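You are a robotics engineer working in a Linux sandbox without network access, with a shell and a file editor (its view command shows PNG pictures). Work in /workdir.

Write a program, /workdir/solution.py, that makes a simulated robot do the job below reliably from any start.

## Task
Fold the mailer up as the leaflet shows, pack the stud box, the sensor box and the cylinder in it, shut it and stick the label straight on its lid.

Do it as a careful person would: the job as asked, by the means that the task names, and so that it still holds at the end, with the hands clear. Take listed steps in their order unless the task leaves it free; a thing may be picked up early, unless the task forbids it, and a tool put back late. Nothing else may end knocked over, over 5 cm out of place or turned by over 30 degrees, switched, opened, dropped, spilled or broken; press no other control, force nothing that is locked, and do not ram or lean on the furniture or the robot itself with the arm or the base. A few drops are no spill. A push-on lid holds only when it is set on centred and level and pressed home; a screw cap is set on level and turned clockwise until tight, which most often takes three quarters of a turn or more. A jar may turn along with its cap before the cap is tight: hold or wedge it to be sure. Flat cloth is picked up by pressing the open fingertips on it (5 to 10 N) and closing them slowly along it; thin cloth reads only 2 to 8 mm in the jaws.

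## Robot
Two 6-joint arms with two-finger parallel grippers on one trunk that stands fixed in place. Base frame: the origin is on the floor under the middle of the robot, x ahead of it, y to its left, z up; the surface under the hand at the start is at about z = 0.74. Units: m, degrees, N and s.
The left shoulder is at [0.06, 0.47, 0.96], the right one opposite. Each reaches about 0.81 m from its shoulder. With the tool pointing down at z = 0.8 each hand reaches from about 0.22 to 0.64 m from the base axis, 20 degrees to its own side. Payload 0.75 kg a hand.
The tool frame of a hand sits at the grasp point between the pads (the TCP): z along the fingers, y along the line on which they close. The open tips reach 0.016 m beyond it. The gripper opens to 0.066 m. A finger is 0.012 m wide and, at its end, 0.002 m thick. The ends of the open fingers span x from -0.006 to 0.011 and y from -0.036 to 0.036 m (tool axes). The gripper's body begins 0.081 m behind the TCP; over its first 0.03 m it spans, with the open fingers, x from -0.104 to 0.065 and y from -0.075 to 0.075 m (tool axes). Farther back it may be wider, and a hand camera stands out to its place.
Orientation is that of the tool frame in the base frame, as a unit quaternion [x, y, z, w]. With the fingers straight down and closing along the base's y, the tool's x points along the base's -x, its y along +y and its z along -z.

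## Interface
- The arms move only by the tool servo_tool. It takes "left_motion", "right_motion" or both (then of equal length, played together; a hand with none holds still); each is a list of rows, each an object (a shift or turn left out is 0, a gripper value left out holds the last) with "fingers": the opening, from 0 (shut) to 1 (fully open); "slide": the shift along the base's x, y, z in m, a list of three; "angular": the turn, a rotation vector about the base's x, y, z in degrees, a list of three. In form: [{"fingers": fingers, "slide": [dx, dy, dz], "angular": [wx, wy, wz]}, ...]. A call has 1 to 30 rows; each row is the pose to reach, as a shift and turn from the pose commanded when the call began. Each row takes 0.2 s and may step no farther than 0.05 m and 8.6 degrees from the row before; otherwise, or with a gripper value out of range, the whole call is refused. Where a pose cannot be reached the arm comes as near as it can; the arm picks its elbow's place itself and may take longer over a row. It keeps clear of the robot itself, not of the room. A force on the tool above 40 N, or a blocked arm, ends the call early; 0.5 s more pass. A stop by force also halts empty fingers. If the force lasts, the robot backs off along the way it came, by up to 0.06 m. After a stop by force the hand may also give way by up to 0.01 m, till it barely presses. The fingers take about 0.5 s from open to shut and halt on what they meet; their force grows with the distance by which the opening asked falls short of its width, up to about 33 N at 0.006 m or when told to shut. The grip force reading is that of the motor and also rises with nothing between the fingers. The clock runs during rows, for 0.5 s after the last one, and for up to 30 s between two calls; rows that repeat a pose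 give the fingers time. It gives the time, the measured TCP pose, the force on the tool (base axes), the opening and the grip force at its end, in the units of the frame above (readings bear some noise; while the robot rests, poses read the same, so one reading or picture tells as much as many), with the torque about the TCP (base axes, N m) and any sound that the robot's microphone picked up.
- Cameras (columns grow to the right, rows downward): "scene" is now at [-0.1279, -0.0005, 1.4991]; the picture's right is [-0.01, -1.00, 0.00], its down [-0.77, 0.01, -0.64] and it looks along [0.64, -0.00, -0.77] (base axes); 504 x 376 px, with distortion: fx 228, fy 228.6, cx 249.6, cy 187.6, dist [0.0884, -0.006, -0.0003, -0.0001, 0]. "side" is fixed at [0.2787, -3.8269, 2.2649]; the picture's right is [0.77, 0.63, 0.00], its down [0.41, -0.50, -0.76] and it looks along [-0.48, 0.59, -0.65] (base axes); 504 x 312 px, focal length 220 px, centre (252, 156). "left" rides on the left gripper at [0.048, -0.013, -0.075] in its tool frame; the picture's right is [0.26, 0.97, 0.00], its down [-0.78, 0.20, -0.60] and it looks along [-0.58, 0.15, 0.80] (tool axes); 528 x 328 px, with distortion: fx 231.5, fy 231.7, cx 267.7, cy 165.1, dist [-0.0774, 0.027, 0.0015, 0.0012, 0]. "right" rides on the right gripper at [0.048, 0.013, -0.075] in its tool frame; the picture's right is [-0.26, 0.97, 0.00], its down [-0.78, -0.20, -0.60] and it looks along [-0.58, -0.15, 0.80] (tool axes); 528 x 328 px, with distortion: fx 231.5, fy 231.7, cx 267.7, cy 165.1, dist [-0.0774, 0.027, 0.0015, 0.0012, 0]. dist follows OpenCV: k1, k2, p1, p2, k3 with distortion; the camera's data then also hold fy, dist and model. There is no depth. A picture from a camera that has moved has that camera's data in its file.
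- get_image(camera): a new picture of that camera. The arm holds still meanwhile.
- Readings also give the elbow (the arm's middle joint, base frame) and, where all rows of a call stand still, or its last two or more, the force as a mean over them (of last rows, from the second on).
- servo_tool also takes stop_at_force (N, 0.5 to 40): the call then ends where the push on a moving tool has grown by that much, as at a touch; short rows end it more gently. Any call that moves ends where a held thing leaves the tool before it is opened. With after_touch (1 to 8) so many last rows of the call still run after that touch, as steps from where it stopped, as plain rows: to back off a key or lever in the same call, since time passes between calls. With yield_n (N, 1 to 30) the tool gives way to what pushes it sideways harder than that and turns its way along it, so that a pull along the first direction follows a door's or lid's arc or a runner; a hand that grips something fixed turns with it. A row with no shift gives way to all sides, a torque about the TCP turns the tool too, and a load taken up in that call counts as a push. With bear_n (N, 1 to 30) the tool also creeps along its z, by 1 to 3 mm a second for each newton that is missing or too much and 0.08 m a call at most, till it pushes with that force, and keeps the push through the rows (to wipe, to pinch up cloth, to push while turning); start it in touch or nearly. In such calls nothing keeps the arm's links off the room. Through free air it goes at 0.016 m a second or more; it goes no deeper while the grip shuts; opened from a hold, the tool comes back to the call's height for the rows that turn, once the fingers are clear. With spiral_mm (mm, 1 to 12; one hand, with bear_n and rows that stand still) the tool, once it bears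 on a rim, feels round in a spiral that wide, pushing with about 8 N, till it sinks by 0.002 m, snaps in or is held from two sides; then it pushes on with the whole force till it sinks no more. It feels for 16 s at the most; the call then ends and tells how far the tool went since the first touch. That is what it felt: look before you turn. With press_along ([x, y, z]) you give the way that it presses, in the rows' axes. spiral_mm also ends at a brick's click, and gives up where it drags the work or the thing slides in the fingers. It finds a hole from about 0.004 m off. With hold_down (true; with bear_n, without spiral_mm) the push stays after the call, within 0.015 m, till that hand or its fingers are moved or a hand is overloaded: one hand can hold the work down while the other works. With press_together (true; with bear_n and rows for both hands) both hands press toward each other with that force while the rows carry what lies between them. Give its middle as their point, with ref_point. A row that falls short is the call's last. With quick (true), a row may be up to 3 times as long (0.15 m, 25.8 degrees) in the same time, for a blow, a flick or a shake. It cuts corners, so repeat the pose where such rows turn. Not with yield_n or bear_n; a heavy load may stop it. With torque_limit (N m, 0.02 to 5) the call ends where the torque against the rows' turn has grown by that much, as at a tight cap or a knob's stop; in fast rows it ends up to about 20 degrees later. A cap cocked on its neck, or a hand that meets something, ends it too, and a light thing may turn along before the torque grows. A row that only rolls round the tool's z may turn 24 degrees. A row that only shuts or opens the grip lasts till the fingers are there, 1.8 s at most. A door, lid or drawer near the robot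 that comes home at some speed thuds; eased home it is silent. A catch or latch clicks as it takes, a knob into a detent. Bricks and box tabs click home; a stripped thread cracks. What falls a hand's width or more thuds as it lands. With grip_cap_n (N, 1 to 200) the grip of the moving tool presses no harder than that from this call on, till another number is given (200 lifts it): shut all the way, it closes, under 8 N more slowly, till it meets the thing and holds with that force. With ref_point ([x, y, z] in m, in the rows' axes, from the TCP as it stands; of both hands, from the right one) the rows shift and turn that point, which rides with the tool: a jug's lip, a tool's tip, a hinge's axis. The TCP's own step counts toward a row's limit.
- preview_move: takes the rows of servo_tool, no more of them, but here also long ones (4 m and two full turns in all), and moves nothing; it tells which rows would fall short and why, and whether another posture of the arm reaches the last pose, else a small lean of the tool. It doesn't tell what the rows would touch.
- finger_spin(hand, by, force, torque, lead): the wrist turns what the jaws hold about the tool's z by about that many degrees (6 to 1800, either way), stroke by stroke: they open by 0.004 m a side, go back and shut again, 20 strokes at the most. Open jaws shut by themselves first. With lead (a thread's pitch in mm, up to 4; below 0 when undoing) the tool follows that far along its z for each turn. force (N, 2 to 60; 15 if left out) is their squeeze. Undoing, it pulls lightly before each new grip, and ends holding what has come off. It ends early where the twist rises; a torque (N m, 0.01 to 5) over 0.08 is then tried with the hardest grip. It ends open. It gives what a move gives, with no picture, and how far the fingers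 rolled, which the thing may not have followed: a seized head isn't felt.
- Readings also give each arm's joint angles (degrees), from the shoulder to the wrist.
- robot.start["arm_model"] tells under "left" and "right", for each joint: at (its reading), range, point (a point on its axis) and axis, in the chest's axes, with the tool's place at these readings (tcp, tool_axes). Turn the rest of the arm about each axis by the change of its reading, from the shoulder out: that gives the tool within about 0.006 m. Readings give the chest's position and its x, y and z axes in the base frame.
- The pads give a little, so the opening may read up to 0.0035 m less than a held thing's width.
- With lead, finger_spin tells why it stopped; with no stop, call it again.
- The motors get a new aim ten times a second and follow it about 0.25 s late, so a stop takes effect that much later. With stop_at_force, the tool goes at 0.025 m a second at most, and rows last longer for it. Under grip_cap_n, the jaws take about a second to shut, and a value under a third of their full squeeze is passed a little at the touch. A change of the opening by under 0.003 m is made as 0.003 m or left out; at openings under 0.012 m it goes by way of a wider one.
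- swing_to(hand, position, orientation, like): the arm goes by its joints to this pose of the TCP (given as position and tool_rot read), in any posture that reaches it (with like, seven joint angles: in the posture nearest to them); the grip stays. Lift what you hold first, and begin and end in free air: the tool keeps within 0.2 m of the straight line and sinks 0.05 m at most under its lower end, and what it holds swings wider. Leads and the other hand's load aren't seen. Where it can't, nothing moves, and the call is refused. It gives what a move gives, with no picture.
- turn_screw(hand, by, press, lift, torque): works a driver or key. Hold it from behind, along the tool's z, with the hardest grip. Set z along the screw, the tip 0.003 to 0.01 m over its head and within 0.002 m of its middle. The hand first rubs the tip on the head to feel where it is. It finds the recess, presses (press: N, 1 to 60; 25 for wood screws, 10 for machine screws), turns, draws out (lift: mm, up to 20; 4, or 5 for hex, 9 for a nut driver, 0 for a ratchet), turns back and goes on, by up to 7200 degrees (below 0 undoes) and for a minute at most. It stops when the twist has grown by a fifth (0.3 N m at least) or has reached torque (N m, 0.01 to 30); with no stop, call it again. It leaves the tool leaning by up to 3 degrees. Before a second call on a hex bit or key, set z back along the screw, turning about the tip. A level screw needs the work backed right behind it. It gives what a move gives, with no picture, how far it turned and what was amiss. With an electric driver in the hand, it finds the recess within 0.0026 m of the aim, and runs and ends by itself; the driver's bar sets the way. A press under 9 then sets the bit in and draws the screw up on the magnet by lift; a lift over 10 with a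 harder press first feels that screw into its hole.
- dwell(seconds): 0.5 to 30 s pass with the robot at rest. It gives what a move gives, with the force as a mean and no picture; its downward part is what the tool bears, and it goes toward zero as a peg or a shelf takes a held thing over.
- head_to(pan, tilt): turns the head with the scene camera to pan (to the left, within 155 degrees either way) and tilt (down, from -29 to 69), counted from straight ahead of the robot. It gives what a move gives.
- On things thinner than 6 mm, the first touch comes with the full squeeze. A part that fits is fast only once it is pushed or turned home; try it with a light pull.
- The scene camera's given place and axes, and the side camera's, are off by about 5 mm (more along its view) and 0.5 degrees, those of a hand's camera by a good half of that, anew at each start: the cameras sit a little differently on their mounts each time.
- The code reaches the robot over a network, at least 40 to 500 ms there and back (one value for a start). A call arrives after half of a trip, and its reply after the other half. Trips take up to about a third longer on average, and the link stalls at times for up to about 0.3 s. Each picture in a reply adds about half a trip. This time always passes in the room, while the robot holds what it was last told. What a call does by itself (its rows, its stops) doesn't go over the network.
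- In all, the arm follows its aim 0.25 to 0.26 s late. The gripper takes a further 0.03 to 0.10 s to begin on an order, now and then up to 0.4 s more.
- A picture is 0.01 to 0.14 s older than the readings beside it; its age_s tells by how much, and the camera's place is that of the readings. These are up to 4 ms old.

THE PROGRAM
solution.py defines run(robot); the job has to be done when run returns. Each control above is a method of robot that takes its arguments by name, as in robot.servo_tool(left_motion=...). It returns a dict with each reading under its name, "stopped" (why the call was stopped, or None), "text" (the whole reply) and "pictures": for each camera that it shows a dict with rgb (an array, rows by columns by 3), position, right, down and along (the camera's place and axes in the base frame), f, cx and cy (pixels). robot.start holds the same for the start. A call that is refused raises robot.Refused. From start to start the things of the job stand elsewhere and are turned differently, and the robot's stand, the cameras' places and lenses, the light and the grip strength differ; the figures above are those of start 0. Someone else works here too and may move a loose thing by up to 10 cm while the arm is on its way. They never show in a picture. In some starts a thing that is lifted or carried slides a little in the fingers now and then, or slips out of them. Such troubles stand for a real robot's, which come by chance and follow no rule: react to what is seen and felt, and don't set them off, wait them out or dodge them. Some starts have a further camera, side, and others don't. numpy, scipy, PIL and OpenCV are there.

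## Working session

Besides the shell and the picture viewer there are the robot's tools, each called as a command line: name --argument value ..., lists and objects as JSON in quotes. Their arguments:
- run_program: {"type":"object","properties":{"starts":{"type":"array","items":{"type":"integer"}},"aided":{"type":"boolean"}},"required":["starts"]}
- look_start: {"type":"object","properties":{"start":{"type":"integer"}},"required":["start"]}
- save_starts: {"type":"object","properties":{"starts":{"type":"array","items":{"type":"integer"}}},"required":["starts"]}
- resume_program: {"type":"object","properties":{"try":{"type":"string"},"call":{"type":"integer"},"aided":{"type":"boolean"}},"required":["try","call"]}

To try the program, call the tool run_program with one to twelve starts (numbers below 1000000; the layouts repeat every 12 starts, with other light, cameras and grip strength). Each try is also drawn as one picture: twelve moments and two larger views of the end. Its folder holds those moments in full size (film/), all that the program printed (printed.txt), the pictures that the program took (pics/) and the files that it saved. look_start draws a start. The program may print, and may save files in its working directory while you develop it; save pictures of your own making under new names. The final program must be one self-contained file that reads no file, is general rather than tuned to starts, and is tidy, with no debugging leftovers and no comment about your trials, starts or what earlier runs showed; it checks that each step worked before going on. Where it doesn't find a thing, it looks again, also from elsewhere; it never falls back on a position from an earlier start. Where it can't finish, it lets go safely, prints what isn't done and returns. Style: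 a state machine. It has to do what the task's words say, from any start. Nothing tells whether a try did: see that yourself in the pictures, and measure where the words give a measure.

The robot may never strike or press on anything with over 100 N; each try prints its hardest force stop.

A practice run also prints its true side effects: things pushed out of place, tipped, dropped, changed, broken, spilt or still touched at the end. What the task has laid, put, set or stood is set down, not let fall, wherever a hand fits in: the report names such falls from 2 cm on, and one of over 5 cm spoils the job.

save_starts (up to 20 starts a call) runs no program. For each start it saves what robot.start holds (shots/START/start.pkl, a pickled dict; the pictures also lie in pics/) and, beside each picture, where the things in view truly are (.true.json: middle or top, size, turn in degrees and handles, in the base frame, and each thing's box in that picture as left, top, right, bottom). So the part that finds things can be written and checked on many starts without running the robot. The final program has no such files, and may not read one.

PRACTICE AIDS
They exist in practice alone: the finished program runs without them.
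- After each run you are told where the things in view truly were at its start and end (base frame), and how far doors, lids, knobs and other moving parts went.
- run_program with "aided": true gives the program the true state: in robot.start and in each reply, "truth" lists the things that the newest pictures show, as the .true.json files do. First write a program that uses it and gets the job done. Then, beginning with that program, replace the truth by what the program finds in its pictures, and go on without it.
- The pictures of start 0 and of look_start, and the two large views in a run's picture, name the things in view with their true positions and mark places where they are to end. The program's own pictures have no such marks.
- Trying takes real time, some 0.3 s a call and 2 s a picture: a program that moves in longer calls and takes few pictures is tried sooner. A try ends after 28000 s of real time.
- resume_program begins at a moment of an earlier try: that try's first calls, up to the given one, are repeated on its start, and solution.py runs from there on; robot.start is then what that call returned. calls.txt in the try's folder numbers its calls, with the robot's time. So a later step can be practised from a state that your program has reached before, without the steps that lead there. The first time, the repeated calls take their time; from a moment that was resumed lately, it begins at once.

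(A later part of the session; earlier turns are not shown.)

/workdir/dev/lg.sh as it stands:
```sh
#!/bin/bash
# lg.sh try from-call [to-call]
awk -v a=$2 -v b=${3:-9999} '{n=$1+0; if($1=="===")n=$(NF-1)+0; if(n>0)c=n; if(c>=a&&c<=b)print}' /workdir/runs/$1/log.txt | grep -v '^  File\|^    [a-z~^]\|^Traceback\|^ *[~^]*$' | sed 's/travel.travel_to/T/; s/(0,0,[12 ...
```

run_program --starts '[100,101,102,103,108,109]' --aided true

```text
start 100: the program ran to its end; ended at 1105 s after 620 calls; force stops 5, the hardest at 41 N; side effects: none; picture: runs/088_start100/film.png
truly, at the start (base frame, m): mailer middle [0.293, 0.146, 0.741], turned -59.0 degrees; stud box middle [0.257, 0.369, 0.749], turned -54.0 degrees; mailer inside top [0.296, 0.148, 0.743], turned -59.0 degrees; sensor box middle [0.321, 0.484, 0.748], turned 52.0 degrees; cylinder middle [0.541, 0.376, 0.748], turned -81.0 degrees; label middle [0.262, -0.262, 0.815], turned -103.0 degrees; mailer right front ear middle [0.28, -0.001, 0.741], turned to -0.0 degrees (shut 90.0, open 0.0); mailer right outer wall middle [0.359, 0.034, 0.741], turned to -0.0 degrees (shut 90.0, open 0.0); mailer right wall top middle [0.377, 0.004, 0.741], turned to 0.0 degrees (shut 90.0, open 0.0); mailer right inner wall middle [0.395, -0.025, 0.741], turned to 0.0 degrees (shut 90.0, open 0.0); mailer front wall middle [0.217, 0.101, 0.741], turned to 0.0 degrees (shut 90.0, open 0.0); mailer right back ear middle [0.428, 0.087, 0.741], turned to 0.0 degrees (shut 90.0, open 0.0); mailer left lid wing middle [0.386, 0.33, 0.741], turned to 0.0 degrees (shut 90.0, open 0.0); mailer back wall middle [0.368, 0.191, 0.741], turned to -0.0 degrees (shut 90.0, open 0.0); mailer left back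 ear middle [0.306, 0.293, 0.741], turned to 0.0 degrees (shut 90.0, open 0.0); mailer right lid wing middle [0.499, 0.141, 0.741], turned to 0.0 degrees (shut 90.0, open 0.0)
truly, at the end (base frame, m): mailer middle [0.479, 0.028, 0.741], turned -109.0 degrees; stud box middle [0.418, 0.435, 0.749], turned -53.0 degrees; mailer inside top [0.483, 0.026, 0.743], turned -109.0 degrees; sensor box middle [0.321, 0.484, 0.748], turned 52.0 degrees; cylinder middle [0.541, 0.376, 0.748], turned -81.0 degrees; label middle [0.262, -0.262, 0.815], turned -103.0 degrees; label feeder middle [0.305, -0.272, 0.777], turned -103.0 degrees; orange sensor plug middle [0.531, -0.523, 0.765], turned -90.0 degrees; orange sensor plug middle [0.531, -0.577, 0.765], turned -90.0 degrees; orange sensor plug middle [0.531, -0.623, 0.765], turned -90.0 degrees; mailer right inner wall middle [0.415, -0.161, 0.742], turned to -0.1 degrees (shut 90.0, open 0.0); orange sensor plug middle [0.531, -0.677, 0.765], turned -90.0 degrees; mailer left wall top middle [0.523, 0.158, 0.794], turned to 53.7 degrees (shut 90.0, open 0.0); mailer right wall top middle [0.426, -0.128, 0.742], turned to 0.3 degrees (shut 90.0, open 0.0); mailer left inner wall middle [0.514, 0.132, 0.813], turned to 43.5 degrees (shut 90.0, open 0.0); mailer left front ear middle [0.48, 0.129, 0.772], turned to 86.5 degrees (shut 90.0, open 0.0)
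truly, parts that move: mailer right front ear turns from 90 (shut) to 0 (open) degrees: -0 at the start, -39.4 to 149.9 on the way, 85.6 at the end; mailer right outer wall turns from 90 (shut) to 0 (open) degrees: -0 at the start, -0 to 1.4 on the way, 0 at the end; mailer right wall top turns from 90 (shut) to 0 (open) degrees: 0 at the start, 0 to 0.5 on the way, 0.3 at the end; mailer right inner wall turns from 90 (shut) to 0 (open) degrees: 0 at the start, -0.1 to 0 on the way, -0.1 at the end; mailer front wall turns from 90 (shut) to 0 (open) degrees: 0 at the start, 0 to 151.5 on the way, 89.7 at the end; mailer right back ear turns from 90 (shut) to 0 (open) degrees: 0 at the start, -40.6 to 140.7 on the way, 80 at the end; mailer left lid wing turns from 90 (shut) to 0 (open) degrees: 0 at the start, -0.3 to 6.3 on the way, 0.2 at the end; mailer back wall turns from 90 (shut) to 0 (open) degrees: -0 at the start, -0 to 130.7 on the way, 82.8 at the end
@325 left lock: the left wall did not lock
@380 left lock: a move was cut short (stopped in row 2 (left hand): the force on the tool passed its limit at 40 N 
@437 left lock: a move was cut short (stopped in row 3 (left hand): the force on the tool passed its limit at 41 N 
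@492 left lock: a move was cut short (stopped in row 3 (left hand): the force on the tool passed its limit at 40 N 
@552 left lock: a move was cut short (stopped in row 4 (left hand): the force on the tool passed its limit at 40 N 
@612 left lock: a move was cut short (stopped in row 4 (left hand): the force on the tool passed its limit at 40 N 
@620 not done: the mailer is not folded up; the stud box is not packed; the sensor box is not packed; the cylinder 
left side@563 left lock@575 done@620 t=1105 real=1961

start 101: the program ran to its end; ended at 1073 s after 596 calls; force stops 5, the hardest at 41 N; side effects: none; picture: runs/088_start101/film.png
truly, at the start (base frame, m): mailer middle [0.357, 0.131, 0.741], turned -115.0 degrees; stud box middle [0.568, 0.302, 0.749], turned 151.0 degrees; mailer inside top [0.361, 0.129, 0.743], turned -115.0 degrees; sensor box middle [0.306, 0.442, 0.748], turned 177.0 degrees; cylinder middle [0.535, 0.471, 0.748], turned -60.0 degrees; label middle [0.393, -0.263, 0.815], turned -88.0 degrees; mailer left front ear middle [0.33, 0.277, 0.741], turned to -0.0 degrees (shut 90.0, open 0.0); mailer left inner wall middle [0.442, 0.311, 0.741], turned to 0.0 degrees (shut 90.0, open 0.0); mailer left wall top middle [0.427, 0.28, 0.741], turned to 0.0 degrees (shut 90.0, open 0.0); mailer left outer wall middle [0.412, 0.249, 0.741], turned to -0.0 degrees (shut 90.0, open 0.0); mailer front wall middle [0.278, 0.168, 0.741], turned to 0.0 degrees (shut 90.0, open 0.0); mailer left back ear middle [0.487, 0.203, 0.741], turned to 0.0 degrees (shut 90.0, open 0.0); mailer right wall top middle [0.287, -0.018, 0.741], turned to 0.0 degrees (shut 90.0, open 0.0); mailer right outer wall middle [0.302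, 0.013, 0.741], turned to -0.0 degrees (shut 90.0, open 0.0); mailer right inner wall middle [0.273, -0.049, 0.741], turned to 0.0 degrees (shut 90.0, open 0.0); mailer right front ear middle [0.228, 0.059, 0.741], turned to -0.0 degrees (shut 90.0, open 0.0)
truly, at the end (base frame, m): mailer middle [0.463, 0.059, 0.742], turned -115.0 degrees; stud box middle [0.568, 0.302, 0.749], turned 151.0 degrees; mailer inside top [0.466, 0.057, 0.743], turned -115.0 degrees; sensor box middle [0.306, 0.442, 0.748], turned 177.0 degrees; cylinder middle [0.535, 0.471, 0.748], turned -60.0 degrees; label middle [0.393, -0.263, 0.815], turned -88.0 degrees; label feeder middle [0.438, -0.261, 0.777], turned -88.0 degrees; mailer left inner wall middle [0.513, 0.168, 0.82], turned to 13.3 degrees (shut 90.0, open 0.0); mailer left wall top middle [0.521, 0.185, 0.792], turned to 64.0 degrees (shut 90.0, open 0.0); mailer left front ear middle [0.474, 0.159, 0.772], turned to 87.9 degrees (shut 90.0, open 0.0); orange sensor plug middle [0.581, -0.523, 0.765], turned -90.0 degrees; orange sensor plug middle [0.581, -0.577, 0.765], turned -90.0 degrees; mailer left outer wall middle [0.513, 0.168, 0.765], turned to 47.9 degrees (shut 90.0, open 0.0); mailer right inner wall middle [0.38, -0.122, 0.742], turned to -0.1 degrees (shut 90.0, open 0.0); mailer front wall middle [0.411, 0.083, 0.773], turned to 89.1 degrees (shut 90.0, open 0.0); orange sensor plug middle [0.581, -0.623, 0.765], turned -90.0 degrees
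truly, parts that move: mailer left front ear turns from 90 (shut) to 0 (open) degrees: -0 at the start, -34 to 153.7 on the way, 87.9 at the end; mailer left inner wall turns from 90 (shut) to 0 (open) degrees: 0 at the start, 0 to 118.5 on the way, 13.3 at the end; mailer left wall top turns from 90 (shut) to 0 (open) degrees: 0 at the start, -4.3 to 88.8 on the way, 64 at the end; mailer left outer wall turns from 90 (shut) to 0 (open) degrees: -0 at the start, -0 to 93.4 on the way, 47.9 at the end; mailer front wall turns from 90 (shut) to 0 (open) degrees: 0 at the start, 0 to 149.9 on the way, 89.1 at the end; mailer left back ear turns from 90 (shut) to 0 (open) degrees: 0 at the start, -17.8 to 143.4 on the way, 81.7 at the end; mailer right wall top turns from 90 (shut) to 0 (open) degrees: 0 at the start, 0 to 0.4 on the way, 0.2 at the end; mailer right outer wall turns from 90 (shut) to 0 (open) degrees: -0 at the start, -0 to 1.6 on the way, -0 at the end
@303 left lock: the left wall did not lock
@358 left lock: a move was cut short (stopped in row 2 (left hand): the force on the tool passed its limit at 41 N 
@416 left lock: a move was cut short (stopped in row 21 (left hand): the force on the tool passed its limit at 40 N
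@472 left lock: a move was cut short (stopped in row 21 (left hand): the force on the tool passed its limit at 40 N
@530 left lock: a move was cut short (stopped in row 4 (left hand): the force on the tool passed its limit at 40 N 
@588 left lock: a move was cut short (stopped in row 3 (left hand): the force on the tool passed its limit at 40 N 
@596 not done: the mailer is not folded up; the stud box is not packed; the sensor box is not packed; the cylinder 
left side@541 left lock@553 done@596 t=1073 real=2029

start 102: the program ran to its end; ended at 1175 s after 648 calls; force stops 3, the hardest at 40 N; side effects: none; picture: runs/088_start102/film.png
truly, at the start (base frame, m): mailer middle [0.353, 0.106, 0.741], turned -125.0 degrees; stud box middle [0.276, 0.437, 0.749], turned -68.0 degrees; mailer inside top [0.356, 0.104, 0.743], turned -125.0 degrees; sensor box middle [0.507, 0.457, 0.748], turned -5.0 degrees; cylinder middle [0.37, 0.335, 0.748], turned 152.0 degrees; label middle [0.529, -0.299, 0.815], turned -53.0 degrees; mailer right back ear middle [0.355, -0.042, 0.741], turned to 0.0 degrees (shut 90.0, open 0.0); mailer right outer wall middle [0.278, -0.001, 0.741], turned to -0.0 degrees (shut 90.0, open 0.0); mailer left front ear middle [0.35, 0.254, 0.741], turned to -0.0 degrees (shut 90.0, open 0.0); mailer right wall top middle [0.258, -0.03, 0.741], turned to 0.0 degrees (shut 90.0, open 0.0); mailer back wall middle [0.425, 0.056, 0.741], turned to -0.0 degrees (shut 90.0, open 0.0); mailer right lid wing middle [0.433, -0.084, 0.741], turned to 0.0 degrees (shut 90.0, open 0.0); mailer right inner wall middle [0.239, -0.058, 0.741], turned to 0.0 degrees (shut 90.0, open 0.0); mailer lid middle [0.496, 0.006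, 0.741], turned to -0.0 degrees (shut 90.0, open 0.0); mailer right front ear middle [0.213, 0.057, 0.741], turned to -0.0 degrees (shut 90.0, open 0.0); mailer left wall top middle [0.447, 0.241, 0.741], turned to 0.0 degrees (shut 90.0, open 0.0)
truly, at the end (base frame, m): mailer middle [0.219, 0.156, 0.79], turned -79.0 degrees; stud box middle [0.276, 0.437, 0.749], turned -68.0 degrees; mailer inside top [0.222, 0.157, 0.787], turned -79.0 degrees; sensor box middle [0.507, 0.457, 0.748], turned -5.0 degrees; cylinder middle [0.393, 0.397, 0.748], turned -161.0 degrees; label middle [0.529, -0.299, 0.815], turned -53.0 degrees; mailer left wall top middle [0.254, 0.261, 0.821], turned to 89.5 degrees (shut 90.0, open 0.0); mailer left lid wing middle [0.332, 0.292, 0.761], turned to 0.2 degrees (shut 90.0, open 0.0); mailer right wall top middle [0.292, 0.031, 0.816], turned to 34.3 degrees (shut 90.0, open 0.0); mailer left outer wall middle [0.227, 0.258, 0.806], turned to 89.6 degrees (shut 90.0, open 0.0); mailer left inner wall middle [0.228, 0.251, 0.806], turned to 89.9 degrees (shut 90.0, open 0.0); mailer right inner wall middle [0.299, 0.062, 0.824], turned to 71.3 degrees (shut 90.0, open 0.0); mailer right outer wall middle [0.264, 0.045, 0.802], turned to 52.1 degrees (shut 90.0, open 0.0); mailer right front ear middle [0.249, 0.064, 0.833], turned to 86.3 degrees (shut 90.0, open 0.0); mailer lid middle [0.354, 0.184, 0.761], turned to -38.9 degrees (shut 90.0, open 0.0); mailer right back ear middle [0.28, 0.07, 0.777], turned to 85.9 degrees (shut 90.0, open 0.0)
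truly, parts that move: mailer right back ear turns from 90 (shut) to 0 (open) degrees: 0 at the start, -18.8 to 139.7 on the way, 85.9 at the end; mailer right outer wall turns from 90 (shut) to 0 (open) degrees: -0 at the start, -0.1 to 90.5 on the way, 52.1 at the end; mailer left front ear turns from 90 (shut) to 0 (open) degrees: -0 at the start, -34 to 152 on the way, 89.5 at the end; mailer right wall top turns from 90 (shut) to 0 (open) degrees: 0 at the start, -3.1 to 60.6 on the way, 34.3 at the end; mailer back wall turns from 90 (shut) to 0 (open) degrees: -0 at the start, -0 to 132.6 on the way, 88.9 at the end; mailer right lid wing turns from 90 (shut) to 0 (open) degrees: 0 at the start, -6.6 to 0 on the way, -0.3 at the end; mailer right inner wall turns from 90 (shut) to 0 (open) degrees: 0 at the start, -0.1 to 125.2 on the way, 71.3 at the end; mailer lid turns from 90 (shut) to 0 (open) degrees: -0 at the start, -80.3 to 74.7 on the way, -38.9 at the end
@47 make room: the cylinder is not where it was
@331 left lock: the left wall did not lock
@388 left lock: a move was cut short (stopped in row 3 (left hand): the force on the tool passed its limit at 40 N 
@441 left lock: a move was cut short (stopped in row 21 (left hand): the force on the tool passed its limit at 40 N
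@606 right lock: the right wall did not lock
@618 right side: the left wall could not be gripped
@634 right side: the left wall could not be gripped
right side@629 right side@645 FAIL@645 Trouble('enough') t=1171 real=2317

start 103: the program ran to its end; ended at 1334 s after 775 calls; force stops 2, the hardest at 40 N; side effects: none; picture: runs/088_start103/film.png
truly, at the start (base frame, m): mailer middle [0.318, 0.061, 0.741], turned -108.0 degrees; stud box middle [0.356, 0.418, 0.749], turned 167.0 degrees; mailer inside top [0.322, 0.06, 0.743], turned -108.0 degrees; sensor box middle [0.47, 0.433, 0.748], turned -75.0 degrees; cylinder middle [0.462, 0.315, 0.748], turned 156.0 degrees; label middle [0.329, -0.281, 0.815], turned -82.0 degrees; mailer right outer wall middle [0.279, -0.063, 0.741], turned to -0.0 degrees (shut 90.0, open 0.0); mailer right wall top middle [0.268, -0.096, 0.741], turned to 0.0 degrees (shut 90.0, open 0.0); mailer front wall middle [0.234, 0.088, 0.741], turned to 0.0 degrees (shut 90.0, open 0.0); mailer right back ear middle [0.364, -0.079, 0.741], turned to 0.0 degrees (shut 90.0, open 0.0); mailer back wall middle [0.402, 0.035, 0.741], turned to -0.0 degrees (shut 90.0, open 0.0); mailer right inner wall middle [0.258, -0.128, 0.741], turned to 0.0 degrees (shut 90.0, open 0.0); mailer right lid wing middle [0.451, -0.097, 0.741], turned to 0.0 degrees (shut 90.0, open 0.0); mailer left inner wall middle [0.378, 0.251, 0.741], turned to 0.0 degrees (shut 90.0, open 0.0); mailer lid middle [0.484, 0.009, 0.741], turned to -0.0 degrees (shut 90.0, open 0.0); mailer left outer wall middle [0.357, 0.185, 0.741], turned to -0.0 degrees (shut 90.0, open 0.0)
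truly, at the end (base frame, m): mailer middle [0.365, 0.085, 0.741], turned -87.0 degrees; stud box middle [0.368, 0.078, 0.752], turned -177.0 degrees; mailer inside top [0.369, 0.085, 0.743], turned -87.0 degrees; sensor box middle [0.365, 0.134, 0.751], turned 3.0 degrees; cylinder middle [0.372, 0.024, 0.751], turned -177.0 degrees; label middle [0.329, -0.281, 0.815], turned -82.0 degrees; mailer left lid wing middle [0.455, 0.2, 0.844], turned to 0.8 degrees (shut 90.0, open 0.0); mailer right lid wing middle [0.467, -0.02, 0.844], turned to -0.4 degrees (shut 90.0, open 0.0); label feeder middle [0.374, -0.275, 0.777], turned -82.0 degrees; mailer right wall top middle [0.37, -0.01, 0.805], turned to 79.7 degrees (shut 90.0, open 0.0); mailer left wall top middle [0.36, 0.18, 0.805], turned to 84.6 degrees (shut 90.0, open 0.0); mailer right outer wall middle [0.371, -0.014, 0.773], turned to 89.6 degrees (shut 90.0, open 0.0); mailer left outer wall middle [0.36, 0.183, 0.773], turned to 89.6 degrees (shut 90.0, open 0.0); mailer left back ear middle [0.392, 0.181, 0.772], turned to 89.5 degrees (shut 90.0, open 0.0); mailer right back ear middle [0.402, -0.009, 0.772], turned to 89.5 degrees (shut 90.0, open 0.0); mailer right inner wall middle [0.37, -0.007, 0.775], turned to 99.6 degrees (shut 90.0, open 0.0)
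truly, parts that move: mailer right outer wall turns from 90 (shut) to 0 (open) degrees: -0 at the start, -0.2 to 90.4 on the way, 89.6 at the end; mailer right wall top turns from 90 (shut) to 0 (open) degrees: 0 at the start, -3.2 to 84.3 on the way, 79.7 at the end; mailer front wall turns from 90 (shut) to 0 (open) degrees: 0 at the start, 0 to 150.6 on the way, 89.4 at the end; mailer right back ear turns from 90 (shut) to 0 (open) degrees: 0 at the start, -18.1 to 142.8 on the way, 89.5 at the end; mailer back wall turns from 90 (shut) to 0 (open) degrees: -0 at the start, -0 to 144.3 on the way, 89.3 at the end; mailer right inner wall turns from 90 (shut) to 0 (open) degrees: 0 at the start, -0.1 to 111 on the way, 99.6 at the end; mailer right lid wing turns from 90 (shut) to 0 (open) degrees: 0 at the start, -0.7 to 0 on the way, -0.4 at the end; mailer left inner wall turns from 90 (shut) to 0 (open) degrees: 0 at the start, 0 to 119.4 on the way, 94.7 at the end
@323 left lock: the left wall did not lock
@378 left lock: a move was cut short (stopped in row 21 (left hand): the force on the tool passed its limit at 40 N
@432 left lock: a move was cut short (stopped in row 21 (left hand): the force on the tool passed its limit at 40 N
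@686 pack: the cylinder is not to be seen
@711 pack: the cylinder is not to be seen
@736 pack: the cylinder is not to be seen
@761 pack: the cylinder is not to be seen
pack@747 pack@772 FAIL@772 Trouble('enough') t=1331 real=2526

start 108: the program ran to its end; ended at 1157 s after 677 calls; force stops 0; side effects: none; picture: runs/088_start108/film.png
truly, at the start (base frame, m): mailer middle [0.329, 0.059, 0.741], turned -108.0 degrees; stud box middle [0.405, 0.331, 0.749], turned 165.0 degrees; mailer inside top [0.333, 0.058, 0.743], turned -108.0 degrees; sensor box middle [0.588, 0.24, 0.748], turned -63.0 degrees; cylinder middle [0.439, 0.439, 0.748], turned 104.0 degrees; label middle [0.444, -0.253, 0.815], turned -125.0 degrees; mailer right outer wall middle [0.289, -0.064, 0.741], turned to -0.0 degrees (shut 90.0, open 0.0); mailer right front ear middle [0.209, -0.028, 0.741], turned to -0.0 degrees (shut 90.0, open 0.0); mailer right wall top middle [0.278, -0.098, 0.741], turned to 0.0 degrees (shut 90.0, open 0.0); mailer front wall middle [0.246, 0.086, 0.741], turned to 0.0 degrees (shut 90.0, open 0.0); mailer right back ear middle [0.374, -0.082, 0.741], turned to 0.0 degrees (shut 90.0, open 0.0); mailer right inner wall middle [0.267, -0.13, 0.741], turned to 0.0 degrees (shut 90.0, open 0.0); mailer back wall middle [0.413, 0.032, 0.741], turned to -0.0 degrees (shut 90.0, open 0.0); mailer right lid wing middle [0.461, -0.1, 0.741], turned to 0.0 degrees (shut 90.0, open 0.0); mailer lid middle [0.495, 0.005, 0.741], turned to -0.0 degrees (shut 90.0, open 0.0); mailer left outer wall middle [0.369, 0.183, 0.741], turned to -0.0 degrees (shut 90.0, open 0.0)
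truly, at the end (base frame, m): mailer middle [0.362, 0.074, 0.741], turned -90.0 degrees; stud box middle [0.363, 0.073, 0.752], turned -180.0 degrees; mailer inside top [0.366, 0.074, 0.743], turned -90.0 degrees; sensor box middle [0.36, 0.128, 0.751], turned 0.0 degrees; cylinder middle [0.364, 0.017, 0.751], turned 179.0 degrees; label middle [0.444, -0.253, 0.815], turned -125.0 degrees; mailer left wall top middle [0.362, 0.169, 0.805], turned to 77.8 degrees (shut 90.0, open 0.0); label feeder middle [0.48, -0.279, 0.777], turned -125.0 degrees; mailer left lid wing middle [0.459, 0.185, 0.843], turned to 0.7 degrees (shut 90.0, open 0.0); mailer left outer wall middle [0.362, 0.172, 0.773], turned to 89.7 degrees (shut 90.0, open 0.0); mailer left inner wall middle [0.362, 0.165, 0.775], turned to 101.4 degrees (shut 90.0, open 0.0); orange sensor plug middle [0.531, -0.573, 0.765], turned -90.0 degrees; mailer front wall middle [0.306, 0.073, 0.773], turned to 89.3 degrees (shut 90.0, open 0.0); mailer lid middle [0.46, 0.074, 0.842], turned to -46.0 degrees (shut 90.0, open 0.0); mailer tuck flap middle [0.52, 0.075, 0.899], turned to -0.0 degrees (shut 90.0, open 0.0); mailer back wall middle [0.419, 0.074, 0.773], turned to 89.2 degrees (shut 90.0, open 0.0)
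truly, parts that move: mailer right outer wall turns from 90 (shut) to 0 (open) degrees: -0 at the start, -0.1 to 90.4 on the way, 89.7 at the end; mailer right front ear turns from 90 (shut) to 0 (open) degrees: -0 at the start, -31.2 to 146.9 on the way, 89.5 at the end; mailer right wall top turns from 90 (shut) to 0 (open) degrees: 0 at the start, -3 to 79.8 on the way, 78.7 at the end; mailer front wall turns from 90 (shut) to 0 (open) degrees: 0 at the start, 0 to 149.3 on the way, 89.3 at the end; mailer right back ear turns from 90 (shut) to 0 (open) degrees: 0 at the start, -29.2 to 142.7 on the way, 89.5 at the end; mailer right inner wall turns from 90 (shut) to 0 (open) degrees: 0 at the start, -0.1 to 111 on the way, 100.5 at the end; mailer back wall turns from 90 (shut) to 0 (open) degrees: -0 at the start, -0 to 129.5 on the way, 89.2 at the end; mailer right lid wing turns from 90 (shut) to 0 (open) degrees: 0 at the start, -3.8 to 0 on the way, -0.7 at the end
@475 right lock: the right wall did not lock
@614 pack: the cylinder is out of reach
@625 pack: the cylinder is out of reach
@636 pack: the cylinder is out of reach
@647 pack: the cylinder is out of reach
@658 pack: the cylinder is out of reach
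@669 pack: the cylinder is out of reach
@677 not done: the cylinder is not packed; the lid is not shut; the label is not stuck on
pack@658 pack@669 done@677 t=1157 real=2234

start 109: the program ran to its end; ended at 1213 s after 694 calls; force stops 0; side effects: none; picture: runs/088_start109/film.png
truly, at the start (base frame, m): mailer middle [0.325, 0.04, 0.741], turned -77.0 degrees; stud box middle [0.446, 0.344, 0.749], turned 151.0 degrees; mailer inside top [0.329, 0.041, 0.743], turned -77.0 degrees; sensor box middle [0.436, 0.257, 0.748], turned -176.0 degrees; cylinder middle [0.215, 0.376, 0.748], turned -56.0 degrees; label middle [0.409, -0.29, 0.815], turned -105.0 degrees; mailer front wall middle [0.239, 0.019, 0.741], turned to 0.0 degrees (shut 90.0, open 0.0); mailer right front ear middle [0.268, -0.097, 0.741], turned to -0.0 degrees (shut 90.0, open 0.0); mailer right outer wall middle [0.355, -0.087, 0.741], turned to -0.0 degrees (shut 90.0, open 0.0); mailer left inner wall middle [0.279, 0.233, 0.741], turned to 0.0 degrees (shut 90.0, open 0.0); mailer right wall top middle [0.363, -0.121, 0.741], turned to 0.0 degrees (shut 90.0, open 0.0); mailer back wall middle [0.411, 0.06, 0.741], turned to -0.0 degrees (shut 90.0, open 0.0); mailer left wall top middle [0.287, 0.2, 0.741], turned to 0.0 degrees (shut 90.0, open 0.0); mailer right back ear middle [0.437, -0.057, 0.741], turned to 0.0 degrees (shut 90.0, open 0.0); mailer left back ear middle [0.382, 0.176, 0.741], turned to 0.0 degrees (shut 90.0, open 0.0); mailer left outer wall middle [0.295, 0.166, 0.741], turned to -0.0 degrees (shut 90.0, open 0.0)
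truly, at the end (base frame, m): mailer middle [0.451, 0.089, 0.741], turned -117.0 degrees; stud box middle [0.488, 0.419, 0.749], turned 150.0 degrees; mailer inside top [0.455, 0.087, 0.743], turned -117.0 degrees; sensor box middle [0.586, 0.32, 0.748], turned -176.0 degrees; cylinder middle [0.215, 0.376, 0.748], turned -56.0 degrees; label middle [0.409, -0.29, 0.815], turned -105.0 degrees; mailer right lid wing middle [0.484, -0.052, 0.844], turned to -0.8 degrees (shut 90.0, open 0.0); mailer left wall top middle [0.495, 0.173, 0.805], turned to 78.2 degrees (shut 90.0, open 0.0); mailer right back ear middle [0.433, -0.014, 0.771], turned to 79.9 degrees (shut 90.0, open 0.0); mailer right inner wall middle [0.36, -0.088, 0.742], turned to -0.1 degrees (shut 90.0, open 0.0); mailer right wall top middle [0.376, -0.057, 0.742], turned to 0.1 degrees (shut 90.0, open 0.0); mailer left outer wall middle [0.497, 0.176, 0.773], turned to 89.7 degrees (shut 90.0, open 0.0); mailer left inner wall middle [0.493, 0.17, 0.775], turned to 101.1 degrees (shut 90.0, open 0.0); mailer right outer wall middle [0.392, -0.026, 0.742], turned to 0.4 degrees (shut 90.0, open 0.0); mailer tuck flap middle [0.585, 0.02, 0.904], turned to -0.0 degrees (shut 90.0, open 0.0); mailer lid middle [0.534, 0.046, 0.844], turned to -45.0 degrees (shut 90.0, open 0.0)
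truly, parts that move: mailer front wall turns from 90 (shut) to 0 (open) degrees: 0 at the start, 0 to 150.9 on the way, 90 at the end; mailer right front ear turns from 90 (shut) to 0 (open) degrees: -0 at the start, -38.2 to 148.8 on the way, 84.7 at the end; mailer right outer wall turns from 90 (shut) to 0 (open) degrees: -0 at the start, -0 to 1.1 on the way, 0.4 at the end; mailer left inner wall turns from 90 (shut) to 0 (open) degrees: 0 at the start, 0 to 112.6 on the way, 101.1 at the end; mailer right wall top turns from 90 (shut) to 0 (open) degrees: 0 at the start, 0 to 0.4 on the way, 0.1 at the end; mailer back wall turns from 90 (shut) to 0 (open) degrees: -0 at the start, -0 to 130.1 on the way, 91.2 at the end; mailer left wall top turns from 90 (shut) to 0 (open) degrees: 0 at the start, -3.5 to 78.4 on the way, 78.2 at the end; mailer right back ear turns from 90 (shut) to 0 (open) degrees: 0 at the start, -23.8 to 140.4 on the way, 79.9 at the end
@62 make room: the stud box is not where it was
@343 left lock: the left wall did not lock
@430 left lock: the left wall did not lock
@509 left lock: the left wall did not lock
@590 left lock: the left wall did not lock
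@669 left lock: the left wall did not lock
@680 left side: the right hand cannot reach [0.4 0.1 0.8]
left side@680 left side@691 FAIL@691 Trouble('enough') t=1208 real=2226
```

```bash
cd /workdir; W=230 dev/lg.sh 088_start101 59 305
```

```text
62 hold_down.pin m(-0,1,1,a-1,t0)  | r(-17,49,5)e(-2,-1,1)f(-3,-8,5)w0
63 pin.press m(-0,1,1,a-1,t0)  | r(-16,49,5)e(-1,-1,1)f(-5,-0,21)w0
66 SEE (0.3227, 0.0751, -1.0)  ; m(-1,3,1,a-1,t0)  | 
67 T m(-1,3,1,a-1,t0)  | l(208,93,57)e(0,-1,4)f(-7,4,0)w38
68 lift_lid.lift_edge m(-1,3,1,a-1,t0)  | l(208,93,15)e(0,-1,3)f(0,-1,2)w38
72 lift_lid.lift_edge m(-0,3,1,a-1,t0)  | l(207,94,5)e(-1,0,2)f(0,1,9)w38
73 lift_lid.lift_edge m(-0,3,1,a-1,t0)  | l(204,92,8)e(3,1,5)f(18,1,-2)w40
74 lift_lid.lift_edge m(-1,3,1,a-1,t0) ba=2 | l(203,92,16)e(4,1,5)f(15,2,-2)w40
75 lift_lid.lift_edge m(-1,3,1,a-1,t0) ba=-0 Lw=7 li=76 | l(128,92,98)e(-2,-0,3)f(8,-0,4)w38
76 lift.lift_lid m(-1,3,1,a-1,t0) Lw=1 li=32 | l(154,98,126)e(0,0,1)f(1,0,-3)w38
77 T m(-1,3,1,a-1,t0)  | l(-4,225,153)e(0,-0,3)f(4,-3,-0)w66
80 SEE (0.3229, 0.0752, -1.1) li:32 ; m(-2,2,1,a-1,t0)  | 
81 T m(-1,2,1,a-1,t0)  | l(181,165,124)e(1,-0,2)f(-5,0,0)w66
82 back_wall.pinch_lid m(-1,2,1,a-1,t0) ba=8 li=62 | l(124,87,106)e(3,1,3)f(-3,3,0)w66
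83 pinch_lid.grip m(-1,2,1,a-1,t0) fl=-3 li=76 | l(127,86,107)e(5,0,4)f(3,1,1)w3
84 back_wall.raise_back_wall m(0,3,1,a0,t0) ba=111 fl=-10 Lw=4 li=-52 | l(83,88,143)e(7,2,3)f(13,-3,-1)w5
87 SEE (0.3248, 0.0774, 0.2) ba:113 li:-53 !fl:0/-10 ; m(-2,1,1,a-1,t0)  | 
88 step.back_wall m(0,1,1,a1,t0) ba=132 fl=-1 Lw=0 li=-67 | l(56,86,134)e(12,-0,14)f(12,-3,6)w2
89 let_go.relax m(0,1,1,a1,t0)  | r(-20,50,5)e(-3,1,0)f(1,4,-3)w0
90 back_wall.let_go m(0,0,1,a1,t0)  | r(-31,-113,69)e(0,-2,-1)f(2,4,-3)w0
91 back_wall.crease_back_wall m(0,0,1,a1,t0)  | l(50,85,134)e(6,-1,13)f(3,-1,5)w2
92 back_wall.crease_back_wall m(0,0,1,a1,t0) Lbe=-5 li=-73 Rbe=-5 | l(47,85,129)e(10,-1,19)f(4,0,15)w2
94 back_wall.crease_back_wall m(-1,0,1,a1,t0) Lbe=-11 li=-79 Rbe=-11 | l(56,85,125)e(4,-1,8)f(-3,2,4)w2
95 back_wall.crease_back_wall m(-3,0,1,a-0,t0) Lbe=-6 li=-49 Rbe=-6 | l(122,86,129)e(3,-0,6)f(-7,3,4)w2
96 crease_back_wall.grip m(-3,0,1,a-0,t0) li=-47 | l(122,86,128)e(3,0,5)f(-6,2,-0)w45
97 back_wall.crease_back_wall m(-3,2,1,a1,t0) ba=78 | l(124,170,128)e(0,-0,1)f(8,-2,-2)w45
98 T m(-3,2,1,a1,t0)  | l(1,224,153)e(0,-1,3)f(5,-1,-1)w66
99 T m(-3,2,1,a1,t0)  | r(-1,-227,146)e(-0,-2,-4)f(1,2,-2)w66
102 SEE (0.3218, 0.0783, 1.3) ba:78 li:-45 Lbe:-4 Rbe:-4 ; m(1,1,1,a-0,t0)  | 
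=== move up call 102 t=186
103 bring_to.travel_to m(1,1,1,a-0,t0)  | l(1,130,52)e(1,0,2)f(-3,2,1)w0
104 bring_to.travel_to m(1,1,1,a-0,t0)  | r(1,-130,51)e(1,0,1)f(-3,-4,2)w0
105 move_up.bring_to m(1,1,1,a-0,t0)  | l(-0,130,16)e(-0,-0,4)f(1,-1,1)w0 r(-0,-130,12)e(-0,-0,-0)f(1,0,1)w0
109 move_up.bring_to m(1,1,1,a-0,t0)  | l(1,129,5)e(1,-1,1)f(-3,2,4)w0 r(1,-131,5)e(1,-1,1)f(-3,-3,2)w0
110 bring_to.press m(1,0,1,a-0,t0)  | l(2,128,5)e(2,-2,1)f(-3,2,8)w0 r(2,-130,4)e(2,-0,0)f(-2,1,8)w0
111 move_up.bring_to m(77,-13,1,a-1,t0)  | l(89,117,5)e(3,2,1)f(-7,3,9)w0 r(83,-148,5)e(4,-4,1)f(-7,-2,7)w0
112 let_go.relax m(77,-13,2,a-1,t0)  | l(90,117,6)e(1,-0,1)f(-2,0,0)w0 r(85,-148,7)e(2,-0,1)f(-2,-1,-1)w0
113 bring_to.let_go m(77,-13,2,a-1,t0)  | l(89,118,54)e(-1,1,-1)f(-1,1,-4)w0 r(85,-150,54)e(2,-2,-1)f(-0,-0,-3)w0
114 T m(-6,1,2,a0,t0) ba=73 li=-44 | l(2,226,148)e(2,1,-2)f(5,-2,-2)w66
115 T m(-6,1,2,a0,t0)  | r(2,-226,147)e(2,-1,-3)f(4,4,-1)w66
118 SEE (0.4005, 0.0667, 0.1)  ; m(-1,-0,2,a-0,t0)  | 
=== move up call 118 t=210
=== front wall call 118 t=210
119 T m(-1,-0,2,a-0,t0)  | r(13,-73,51)e(4,-1,1)f(-3,-4,2)w0
120 hold_down.pin m(-1,-0,2,a-0,t0)  | r(12,-71,14)e(3,1,2)f(-3,-3,2)w0
124 hold_down.pin m(-1,-0,1,a-0,t0)  | r(10,-70,7)e(1,2,3)f(-5,-3,2)w0
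125 pin.press m(-1,-0,1,a-0,t0)  | r(10,-70,7)e(1,2,3)f(9,2,22)w0
128 SEE (0.4007, 0.0663, 0.4)  ; m(-1,0,1,a-0,t0)  | 
129 T m(-1,0,1,a-0,t0)  | l(-104,-53,55)e(0,-1,2)f(-2,5,0)w42
130 lift_front_wall.lift_edge m(-1,0,1,a-0,t0)  | l(-106,-53,13)e(-1,-1,0)f(-1,-0,3)w42
132 lift_front_wall.lift_edge m(-1,0,1,a-0,t0)  | l(-105,-53,6)e(0,-0,2)f(-3,5,12)w42
133 lift_front_wall.lift_edge m(-1,0,1,a-0,t0)  | l(-95,-51,6)e(3,1,3)f(-14,6,7)w44
134 lift_front_wall.lift_edge m(-1,0,1,a-0,t0) fr=3 | l(-94,-51,9)e(3,2,-1)f(-15,3,-3)w44
135 lift_front_wall.lift_edge m(-0,0,1,a-1,t0) fr=81 | l(-41,-45,53)e(-1,7,-12)f(-7,6,1)w42
136 lift.lift_front_wall m(-0,0,1,a-1,t0) fr=39 | l(-91,-53,74)e(2,-1,-0)f(2,-2,-2)w42
139 SEE (0.4032, 0.0669, -0.4) fr:39 ; m(-3,-0,1,a-1,t0)  | 
140 let_go.relax m(-3,-0,1,a-1,t0)  | r(8,-70,7)e(-1,0,1)f(-3,-3,2)w0
141 front_wall.let_go m(-3,-0,1,a-1,t0)  | r(7,-72,16)e(-1,-2,-2)f(4,4,-4)w0
142 front_wall.pin m(-3,-0,1,a-1,t0)  | r(25,-111,15)e(1,1,3)f(-3,-3,2)w18
146 front_wall.pin m(-3,-0,2,a-1,t0)  | r(25,-110,7)e(1,2,3)f(-4,-4,3)w18
147 pin.press m(-2,1,1,a-1,t0)  | r(26,-110,7)e(2,2,3)f(-0,-1,18)w18
148 T m(-2,1,1,a-1,t0)  | l(-92,-67,71)e(0,1,-2)f(3,-6,-2)w59
149 sweep.sweep m(-2,1,2,a-1,t0)  | l(-82,-72,29)e(1,-0,1)f(-3,5,2)w62
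150 sweep.sweep m(-1,2,1,a-2,t0) fr=126 | l(-18,-69,49)e(-1,-1,-1)f(-5,4,2)w18
151 sweep.sweep m(6,-1,1,a-3,t0) fr=143 Lfe=-9 Rfe=-10 | l(-1,-71,39)e(-0,-2,7)f(-16,11,20)w18
153 sweep.sweep m(6,-1,2,a-3,t0) fr=89 Lfe=-16 Rfe=-16 | l(-75,-65,110)e(-0,1,-3)f(2,-4,-3)w43
154 let_go.relax m(7,-1,2,a-3,t0)  | r(31,-112,7)e(0,1,0)f(-4,-2,4)w18
155 front_wall.let_go m(7,-1,1,a-3,t0)  | r(31,-153,66)e(-1,0,-1)f(3,3,-2)w18
156 T m(7,-1,1,a-3,t0)  | l(-1,224,149)e(0,-1,-1)f(4,-2,-1)w66
157 T m(7,-1,1,a-3,t0)  | r(-1,-227,147)e(-3,-2,-3)f(2,1,-2)w66
160 SEE (0.4096, 0.0652, -2.4) fr:89 Lfe:-16 Rfe:-16 ; m(1,1,1,a-1,t0)  | 
=== right ears call 160 t=285
161 T m(1,1,1,a-1,t0)  | l(-9,33,86)e(1,0,1)f(-3,3,0)w54
162 hold_down.pin m(-0,0,1,a0,t0) fr=82 | l(-10,32,11)e(-0,-1,-1)f(1,-1,1)w54
163 hold_down.pin m(-1,0,1,a0,t0)  | l(-10,33,5)e(-0,-0,1)f(1,-1,4)w54
164 pin.press m(-1,0,1,a0,t0)  | l(-10,33,5)e(-0,-0,1)f(3,1,19)w54
167 SEE (0.4099, 0.0658, -1.9) fr:81 ; m(-2,-0,1,a-0,t0)  | 
168 T m(-2,-0,1,a-0,t0)  | r(95,-156,56)e(-1,1,2)f(-4,-3,1)w0
169 fold_ears.fold_ear !r:feeder -6 m(0,-0,1,a1,t0) Rw=-6 | r(102,-130,22)e(7,-8,-2)f(-6,-11,2)w0
170 fold_ears.fold_ear m(0,-0,1,a1,t0) ba=68 Rbe=141 Rw=-0 | r(36,-61,38)e(0,1,1)f(-3,-3,2)w0
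172 fold_ears.fold_ear m(0,-0,1,a1,t0) Rbe=81 | r(29,-162,87)e(1,-1,-3)f(3,3,-3)w0
173 T m(-1,-0,1,a1,t0)  | r(8,-227,150)e(1,-2,-0)f(1,-0,-2)w66
176 SEE (0.4113, 0.0662, -0.8) ba:68 Rbe:80 ; m(-2,-1,1,a-0,t0)  | 
177 T m(-2,-1,1,a-0,t0)  | r(-92,-156,60)e(-0,0,0)f(1,0,2)w0
178 fold_ears.fold_ear m(-2,-1,1,a-0,t0)  | r(-93,-121,30)e(-1,0,1)f(-3,-4,2)w0
179 fold_ears.fold_ear m(-2,-1,1,a-0,t0) fr=78 Rfe=149 | r(-39,-62,40)e(2,0,1)f(-3,-4,1)w0
181 fold_ears.fold_ear m(-2,-1,1,a-0,t0) Rfe=86 | r(-32,-162,89)e(-2,-0,-2)f(3,3,-2)w0
182 T m(-2,-1,1,a-0,t0)  | r(3,-225,150)e(-0,-0,-0)f(0,0,-2)w66
185 SEE (0.4111, 0.0659, -0.8) fr:77 Rfe:82/86 ; m(-2,-0,1,a-0,t0)  | 
186 let_go.relax m(-2,-0,1,a-0,t0)  | l(-11,32,5)e(-0,0,1)f(4,-0,-0)w54
187 right_ears.let_go m(-2,-0,1,a-0,t0)  | l(-11,33,83)e(-1,1,-1)f(-1,-0,-3)w54
188 T m(-2,-0,1,a-0,t0)  | l(0,226,149)e(0,1,-1)f(4,-2,-2)w66
=== left side call 188 t=344
189 T m(-2,-0,1,a-0,t0)  | r(-11,-33,86)e(-1,0,2)f(-4,-7,0)w54
190 hold_down.pin m(-2,-0,1,a-0,t0)  | r(-11,-32,13)e(-1,1,1)f(-0,1,1)w54
191 hold_down.pin m(-2,-0,1,a-0,t0)  | r(-10,-33,5)e(0,0,1)f(-0,0,3)w54
192 pin.press m(-2,-0,1,a-0,t0)  | r(-10,-33,5)e(0,0,1)f(1,-3,19)w54
195 SEE (0.4104, 0.0655, -0.6) fr:77 ; m(-1,0,1,a-0,t0)  | 
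196 T m(-1,0,1,a-0,t0)  | l(100,157,52)e(3,1,0)f(-5,1,2)w0
197 fold_ears.fold_ear m(-0,0,1,a-1,t0) ba=66 | l(102,130,19)e(5,8,-2)f(-4,7,2)w0
198 fold_ears.fold_ear m(-0,0,1,a-1,t0) ba=68 Lbe=143 | l(40,62,39)e(1,-0,1)f(-4,2,0)w0
200 fold_ears.fold_ear m(-0,0,1,a-1,t0) Lbe=82 | l(33,163,91)e(2,1,-1)f(0,-1,-4)w0
201 T m(-0,0,1,a-1,t0)  | l(-2,225,150)e(0,-0,-0)f(4,-2,-1)w66
204 SEE (0.4111, 0.0655, -1.0) ba:67 Lbe:81 ; m(-1,0,1,a-1,t0)  | 
205 T m(-1,0,1,a-1,t0)  | l(-92,158,59)e(2,1,2)f(0,-0,2)w0
206 fold_ears.fold_ear m(-1,0,1,a-1,t0)  | l(-92,121,30)e(2,0,2)f(-2,2,2)w0
207 fold_ears.fold_ear m(0,1,1,a-1,t0) Lfe=154 | l(-42,62,41)e(1,-0,1)f(-3,3,2)w0
209 fold_ears.fold_ear m(0,1,1,a-1,t0) fr=76 Lfe=88 | l(-31,162,92)e(2,1,-1)f(-1,-1,-3)w0
210 T m(0,1,1,a-1,t0)  | l(-3,226,149)e(2,1,-1)f(1,0,-2)w66
213 SEE (0.4116, 0.0662, -1.6) fr:75 Lfe:86 ; m(-0,0,1,a-0,t0)  | 
214 T m(-0,0,1,a-0,t0)  | l(0,216,54)e(0,1,-0)f(3,0,2)w42
215 lift_inner_wall.lift_edge m(-0,0,1,a-0,t0)  | l(0,215,13)e(0,-0,-0)f(-1,-1,2)w42
216 lift_inner_wall.lift_edge m(-0,0,1,a-0,t0)  | l(-0,216,4)e(-0,1,0)f(-0,1,9)w42
217 lift_inner_wall.lift_edge m(-0,0,1,a-0,t0)  | l(0,209,4)e(0,1,1)f(-4,11,4)w43
218 lift_inner_wall.lift_edge m(-0,-1,1,a-0,t0)  | l(1,208,8)e(1,2,-2)f(1,12,-3)w44
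219 lift_inner_wall.lift_edge m(-0,-1,1,a-0,t0) Li=25 | l(-3,150,61)e(-3,0,-5)f(-3,3,-0)w42
220 lift.lift_inner_wall m(-0,-1,1,a-0,t0)  | l(1,205,69)e(1,2,1)f(4,-2,-3)w42
221 T m(-0,-1,1,a-0,t0)  | l(-7,227,149)e(-1,2,-1)f(3,-2,-2)w66
224 SEE (0.4117, 0.0660, -1.6) Lt:1 Li:24 ; m(-0,-0,1,a-0,t0)  | 
225 crease_side.press m(-0,-0,1,a-0,t0)  | r(-10,-33,5)e(1,1,1)f(-4,-4,10)w54
226 T m(-0,-0,1,a-0,t0)  | l(-10,224,68)e(1,2,0)f(-0,-0,1)w59
229 crease_side.pinch_inner_wall m(-0,-0,1,a-0,t0)  | l(2,197,20)e(2,-1,1)f(-3,1,3)w59
230 pinch_inner_wall.sweep m(-1,2,1,a-1,t0) Li=52 Lo=4 Lt=10 | l(1,182,32)e(1,-1,-1)f(1,3,-2)w3
231 crease_side.crease_side_wall m(-2,3,3,a-0,t1) Lbe=89 Li=6 Lo=89 Lt=-3 | l(1,103,102)e(1,5,-4)f(-2,7,-4)w2
232 crease_side_wall.grip m(-2,3,3,a-0,t1)  | l(1,102,102)e(1,4,-3)f(-1,5,-5)w2
233 crease_side.crease_side_wall m(-2,3,1,a-0,t0) Lbe=98 Lfe=103 Lo=93 | l(-1,99,63)e(-1,0,0)f(1,1,7)w3
234 crease_side_wall.grip m(-2,3,1,a-0,t0)  | l(-1,98,63)e(-1,0,0)f(0,0,14)w2
235 crease_side.crease_side_wall m(-0,2,1,a-1,t0) Lbe=82 Lfe=88 Li=1 Lo=54 Lt=25 | l(3,139,55)e(3,0,6)f(1,1,4)w2
236 crease_side_wall.grip m(-0,2,1,a-1,t0) Li=6 Lo=44 | l(2,137,55)e(2,-2,5)f(3,-1,-1)w44
237 crease_side_wall.back_off m(-0,2,1,a-1,t0)  | l(-16,152,132)e(2,-1,1)f(2,-3,-2)w44
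238 T m(-0,2,1,a-1,t0)  | l(-5,224,151)e(1,-1,1)f(0,1,2)w66
241 SEE (0.4124, 0.0676, -2.0) Lo:44 Lt:30 Li:4 ; m(-1,0,1,a-1,t0)  | 
242 let_go.relax m(-1,0,1,a-1,t0)  | r(-9,-33,5)e(1,2,1)f(4,7,-2)w54
243 left_side.let_go m(-1,0,1,a-1,t0)  | r(-7,-32,85)e(2,2,1)f(-0,1,-3)w54
=== left lock call 243 t=453
244 T m(-1,0,1,a-1,t0)  | r(9,-225,149)e(1,-0,-1)f(3,3,-2)w66
247 SEE (0.4121, 0.0684, -2.1) fr:75 Rfe:83 ; m(-1,-1,1,a-1,t0)  | 
248 T m(-1,-1,1,a-1,t0)  | r(-46,-99,89)e(1,0,0)f(-2,-5,1)w36
249 left_lock.upright_end_wall m(-1,-1,1,a-1,t0)  | r(-34,-99,39)e(-1,-0,-2)f(-3,-5,1)w36
250 upright_end_wall.sweep m(-1,1,3,a-1,t1) Rfe=90 | r(-32,-96,42)e(1,-1,1)f(-2,-5,0)w2
251 upright_end_wall.grip m(-1,1,3,a-1,t1)  | r(-33,-95,42)e(1,-0,1)f(-2,-5,-0)w2
252 left_lock.upright_end_wall m(-4,2,1,a0,t0) fr=92 | r(-25,-96,31)e(-2,-1,-1)f(-6,-7,11)w2
255 SEE (0.4089, 0.0697, -1.6) fr:93 !Rfe:110/90 ; m(-1,1,1,a-0,t0)  | 
256 left_lock.relax m(-1,1,2,a-0,t0)  | r(-23,-97,31)e(-1,-0,-0)f(5,6,-2)w2
257 left_lock.grip m(-1,1,1,a-0,t0) fr=90 Rfe=86 | r(-24,-97,29)e(-1,-1,-2)f(4,6,-2)w30
258 left_lock.back_off m(-1,1,1,a-0,t0)  | r(-24,-98,78)e(-2,-1,-3)f(1,0,-3)w30
259 T m(-1,1,1,a-0,t0)  | r(6,-227,148)e(-0,-2,-2)f(5,4,-1)w66
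262 SEE (0.4084, 0.0701, -1.6) ba:67 !Rfe:109/86 Rbe:82 ; m(-0,1,1,a-0,t0)  | 
263 T m(-0,1,1,a-0,t0)  | r(37,-101,95)e(1,-1,2)f(-6,-8,0)w36
267 left_lock.upright_end_wall m(-0,1,1,a-0,t0)  | r(39,-100,44)e(1,-0,1)f(0,1,2)w36
268 upright_end_wall.sweep m(2,4,2,a-1,t0) Rbe=90 | r(39,-95,45)e(1,0,1)f(-5,-8,1)w2
269 upright_end_wall.grip m(2,4,2,a-1,t0)  | r(39,-95,45)e(1,0,1)f(-6,-6,1)w2
270 left_lock.upright_end_wall m(2,5,3,a-2,t1) ba=92 | r(23,-95,34)e(0,-0,1)f(5,6,3)w2
273 SEE (0.4111, 0.0719, -3.1) ba:91 !Rfe:108/85 Rbe:87 ; m(-1,3,3,a-1,t1)  | 
274 T m(-1,2,3,a-1,t1)  | l(1,197,128)e(-0,-0,-4)f(1,-1,1)w20
275 lock_side.roll_side_wall m(-1,2,3,a-1,t1) Lo=42 | l(2,192,73)e(1,-1,1)f(0,-0,2)w20
276 roll_side_wall.sweep m(-2,1,1,a0,t0) Lbe=90 Li=79 Lo=90 Lt=66 | l(5,85,35)e(5,1,5)f(-2,6,6)w33
277 squeeze_side_wall.sweep m(-2,1,1,a0,t0) Li=82 | l(4,83,21)e(4,0,4)f(-3,4,5)w37
278 squeeze_side_wall.sweep m(-4,-3,1,a1,t0) Li=111 Lt=69 | l(1,94,18)e(1,-1,1)f(4,-4,0)w8
279 wipe_side_wall.grip m(-4,-1,2,a1,t0) Li=101 Lt=65 | l(0,94,18)e(0,-1,1)f(3,-4,-2)w31
280 lock_side.wipe_side_wall m(-2,3,3,a-1,t1) Li=98 Lt=61 | l(-0,94,28)e(-0,-1,0)f(3,-3,-3)w31
283 wipe_side_wall.grip m(-1,1,1,a-2,t0) Li=115 Lt=65 | l(0,98,27)e(-1,3,-1)f(-2,3,7)w8
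284 wipe_side_wall.grip m(-1,1,1,a-2,t0)  | l(0,98,27)e(-1,3,-1)f(-3,3,7)w8
285 lock_side.wipe_side_wall m(-1,1,1,a-2,t0)  | l(2,97,12)e(2,2,4)f(0,2,16)w9
286 wipe_side_wall.relax m(-1,1,1,a-2,t0)  | l(2,97,12)e(-0,0,-0)f(3,-4,-0)w8
287 wipe_side_wall.grip m(-1,2,2,a-2,t0) Li=107 Lt=62 | l(2,98,12)e(-0,0,-0)f(2,-2,-2)w30
288 lock_side.wipe_side_wall m(-1,3,3,a-2,t1) Li=104 Lt=56 Rbe=87 | l(-2,94,26)e(-2,-1,-2)f(0,-1,-3)w30
290 wipe_side_wall.grip m(4,2,3,a-4,t1) Li=117 Lt=63 | l(2,99,28)e(1,3,1)f(0,1,-0)w8
291 wipe_side_wall.grip m(4,2,3,a-4,t1)  | l(2,99,29)e(2,3,1)f(1,-0,0)w9
292 lock_side.wipe_side_wall m(4,1,1,a-4,t0) Li=115 Lt=65 | l(1,98,8)e(1,3,-0)f(3,-1,9)w10
293 wipe_side_wall.relax m(3,1,1,a-4,t0)  | l(0,99,7)e(-0,1,-1)f(2,-4,3)w9
294 squeeze_side_wall.sweep m(2,3,3,a-4,t1) Li=101 Lo=88 Lt=53 | l(-2,88,15)e(-2,5,-2)f(-2,4,0)w36
295 squeeze_side_wall.sweep m(3,3,3,a-4,t1) Li=115 Lo=90 Lt=59 | l(-1,98,16)e(-1,3,-1)f(3,-3,-1)w15
296 wipe_side_wall.grip m(3,4,2,a-4,t0) Li=107 | l(-2,98,16)e(-2,3,-1)f(1,-1,-3)w30
297 lock_side.wipe_side_wall m(6,6,3,a-6,t1) Li=105 Lt=54 Rbe=83 | l(-2,99,27)e(-2,4,-1)f(-1,-1,-2)w30
300 wipe_side_wall.grip m(8,0,2,a-6,t0) Lfe=90 Li=118 Lt=61 Rbe=86 | l(-1,98,26)e(-2,4,-2)f(-3,5,2)w9
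301 wipe_side_wall.grip m(8,0,1,a-5,t0)  | l(-1,98,26)e(-1,4,-2)f(-1,2,6)w10
302 lock_side.wipe_side_wall m(8,0,1,a-5,t0) Li=116 Lt=63 | l(1,98,6)e(1,3,-2)f(-4,4,8)w10
303 wipe_side_wall.relax m(9,0,1,a-6,t0)  | l(2,98,6)e(1,0,-0)f(-5,5,2)w10
TROUBLE left lock: the left wall did not lock
step:2131 left_lock:1944 lock_side:1785
304 let_go.relax m(9,0,1,a-6,t0)  | l(3,99,6)e(1,1,-0)f(-5,5,2)w10
305 let_go.grip m(11,6,2,a-9,t0) Li=104 Lt=56 Rbe=81 | l(5,97,7)e(3,-1,1)f(-3,2,3)w35
```

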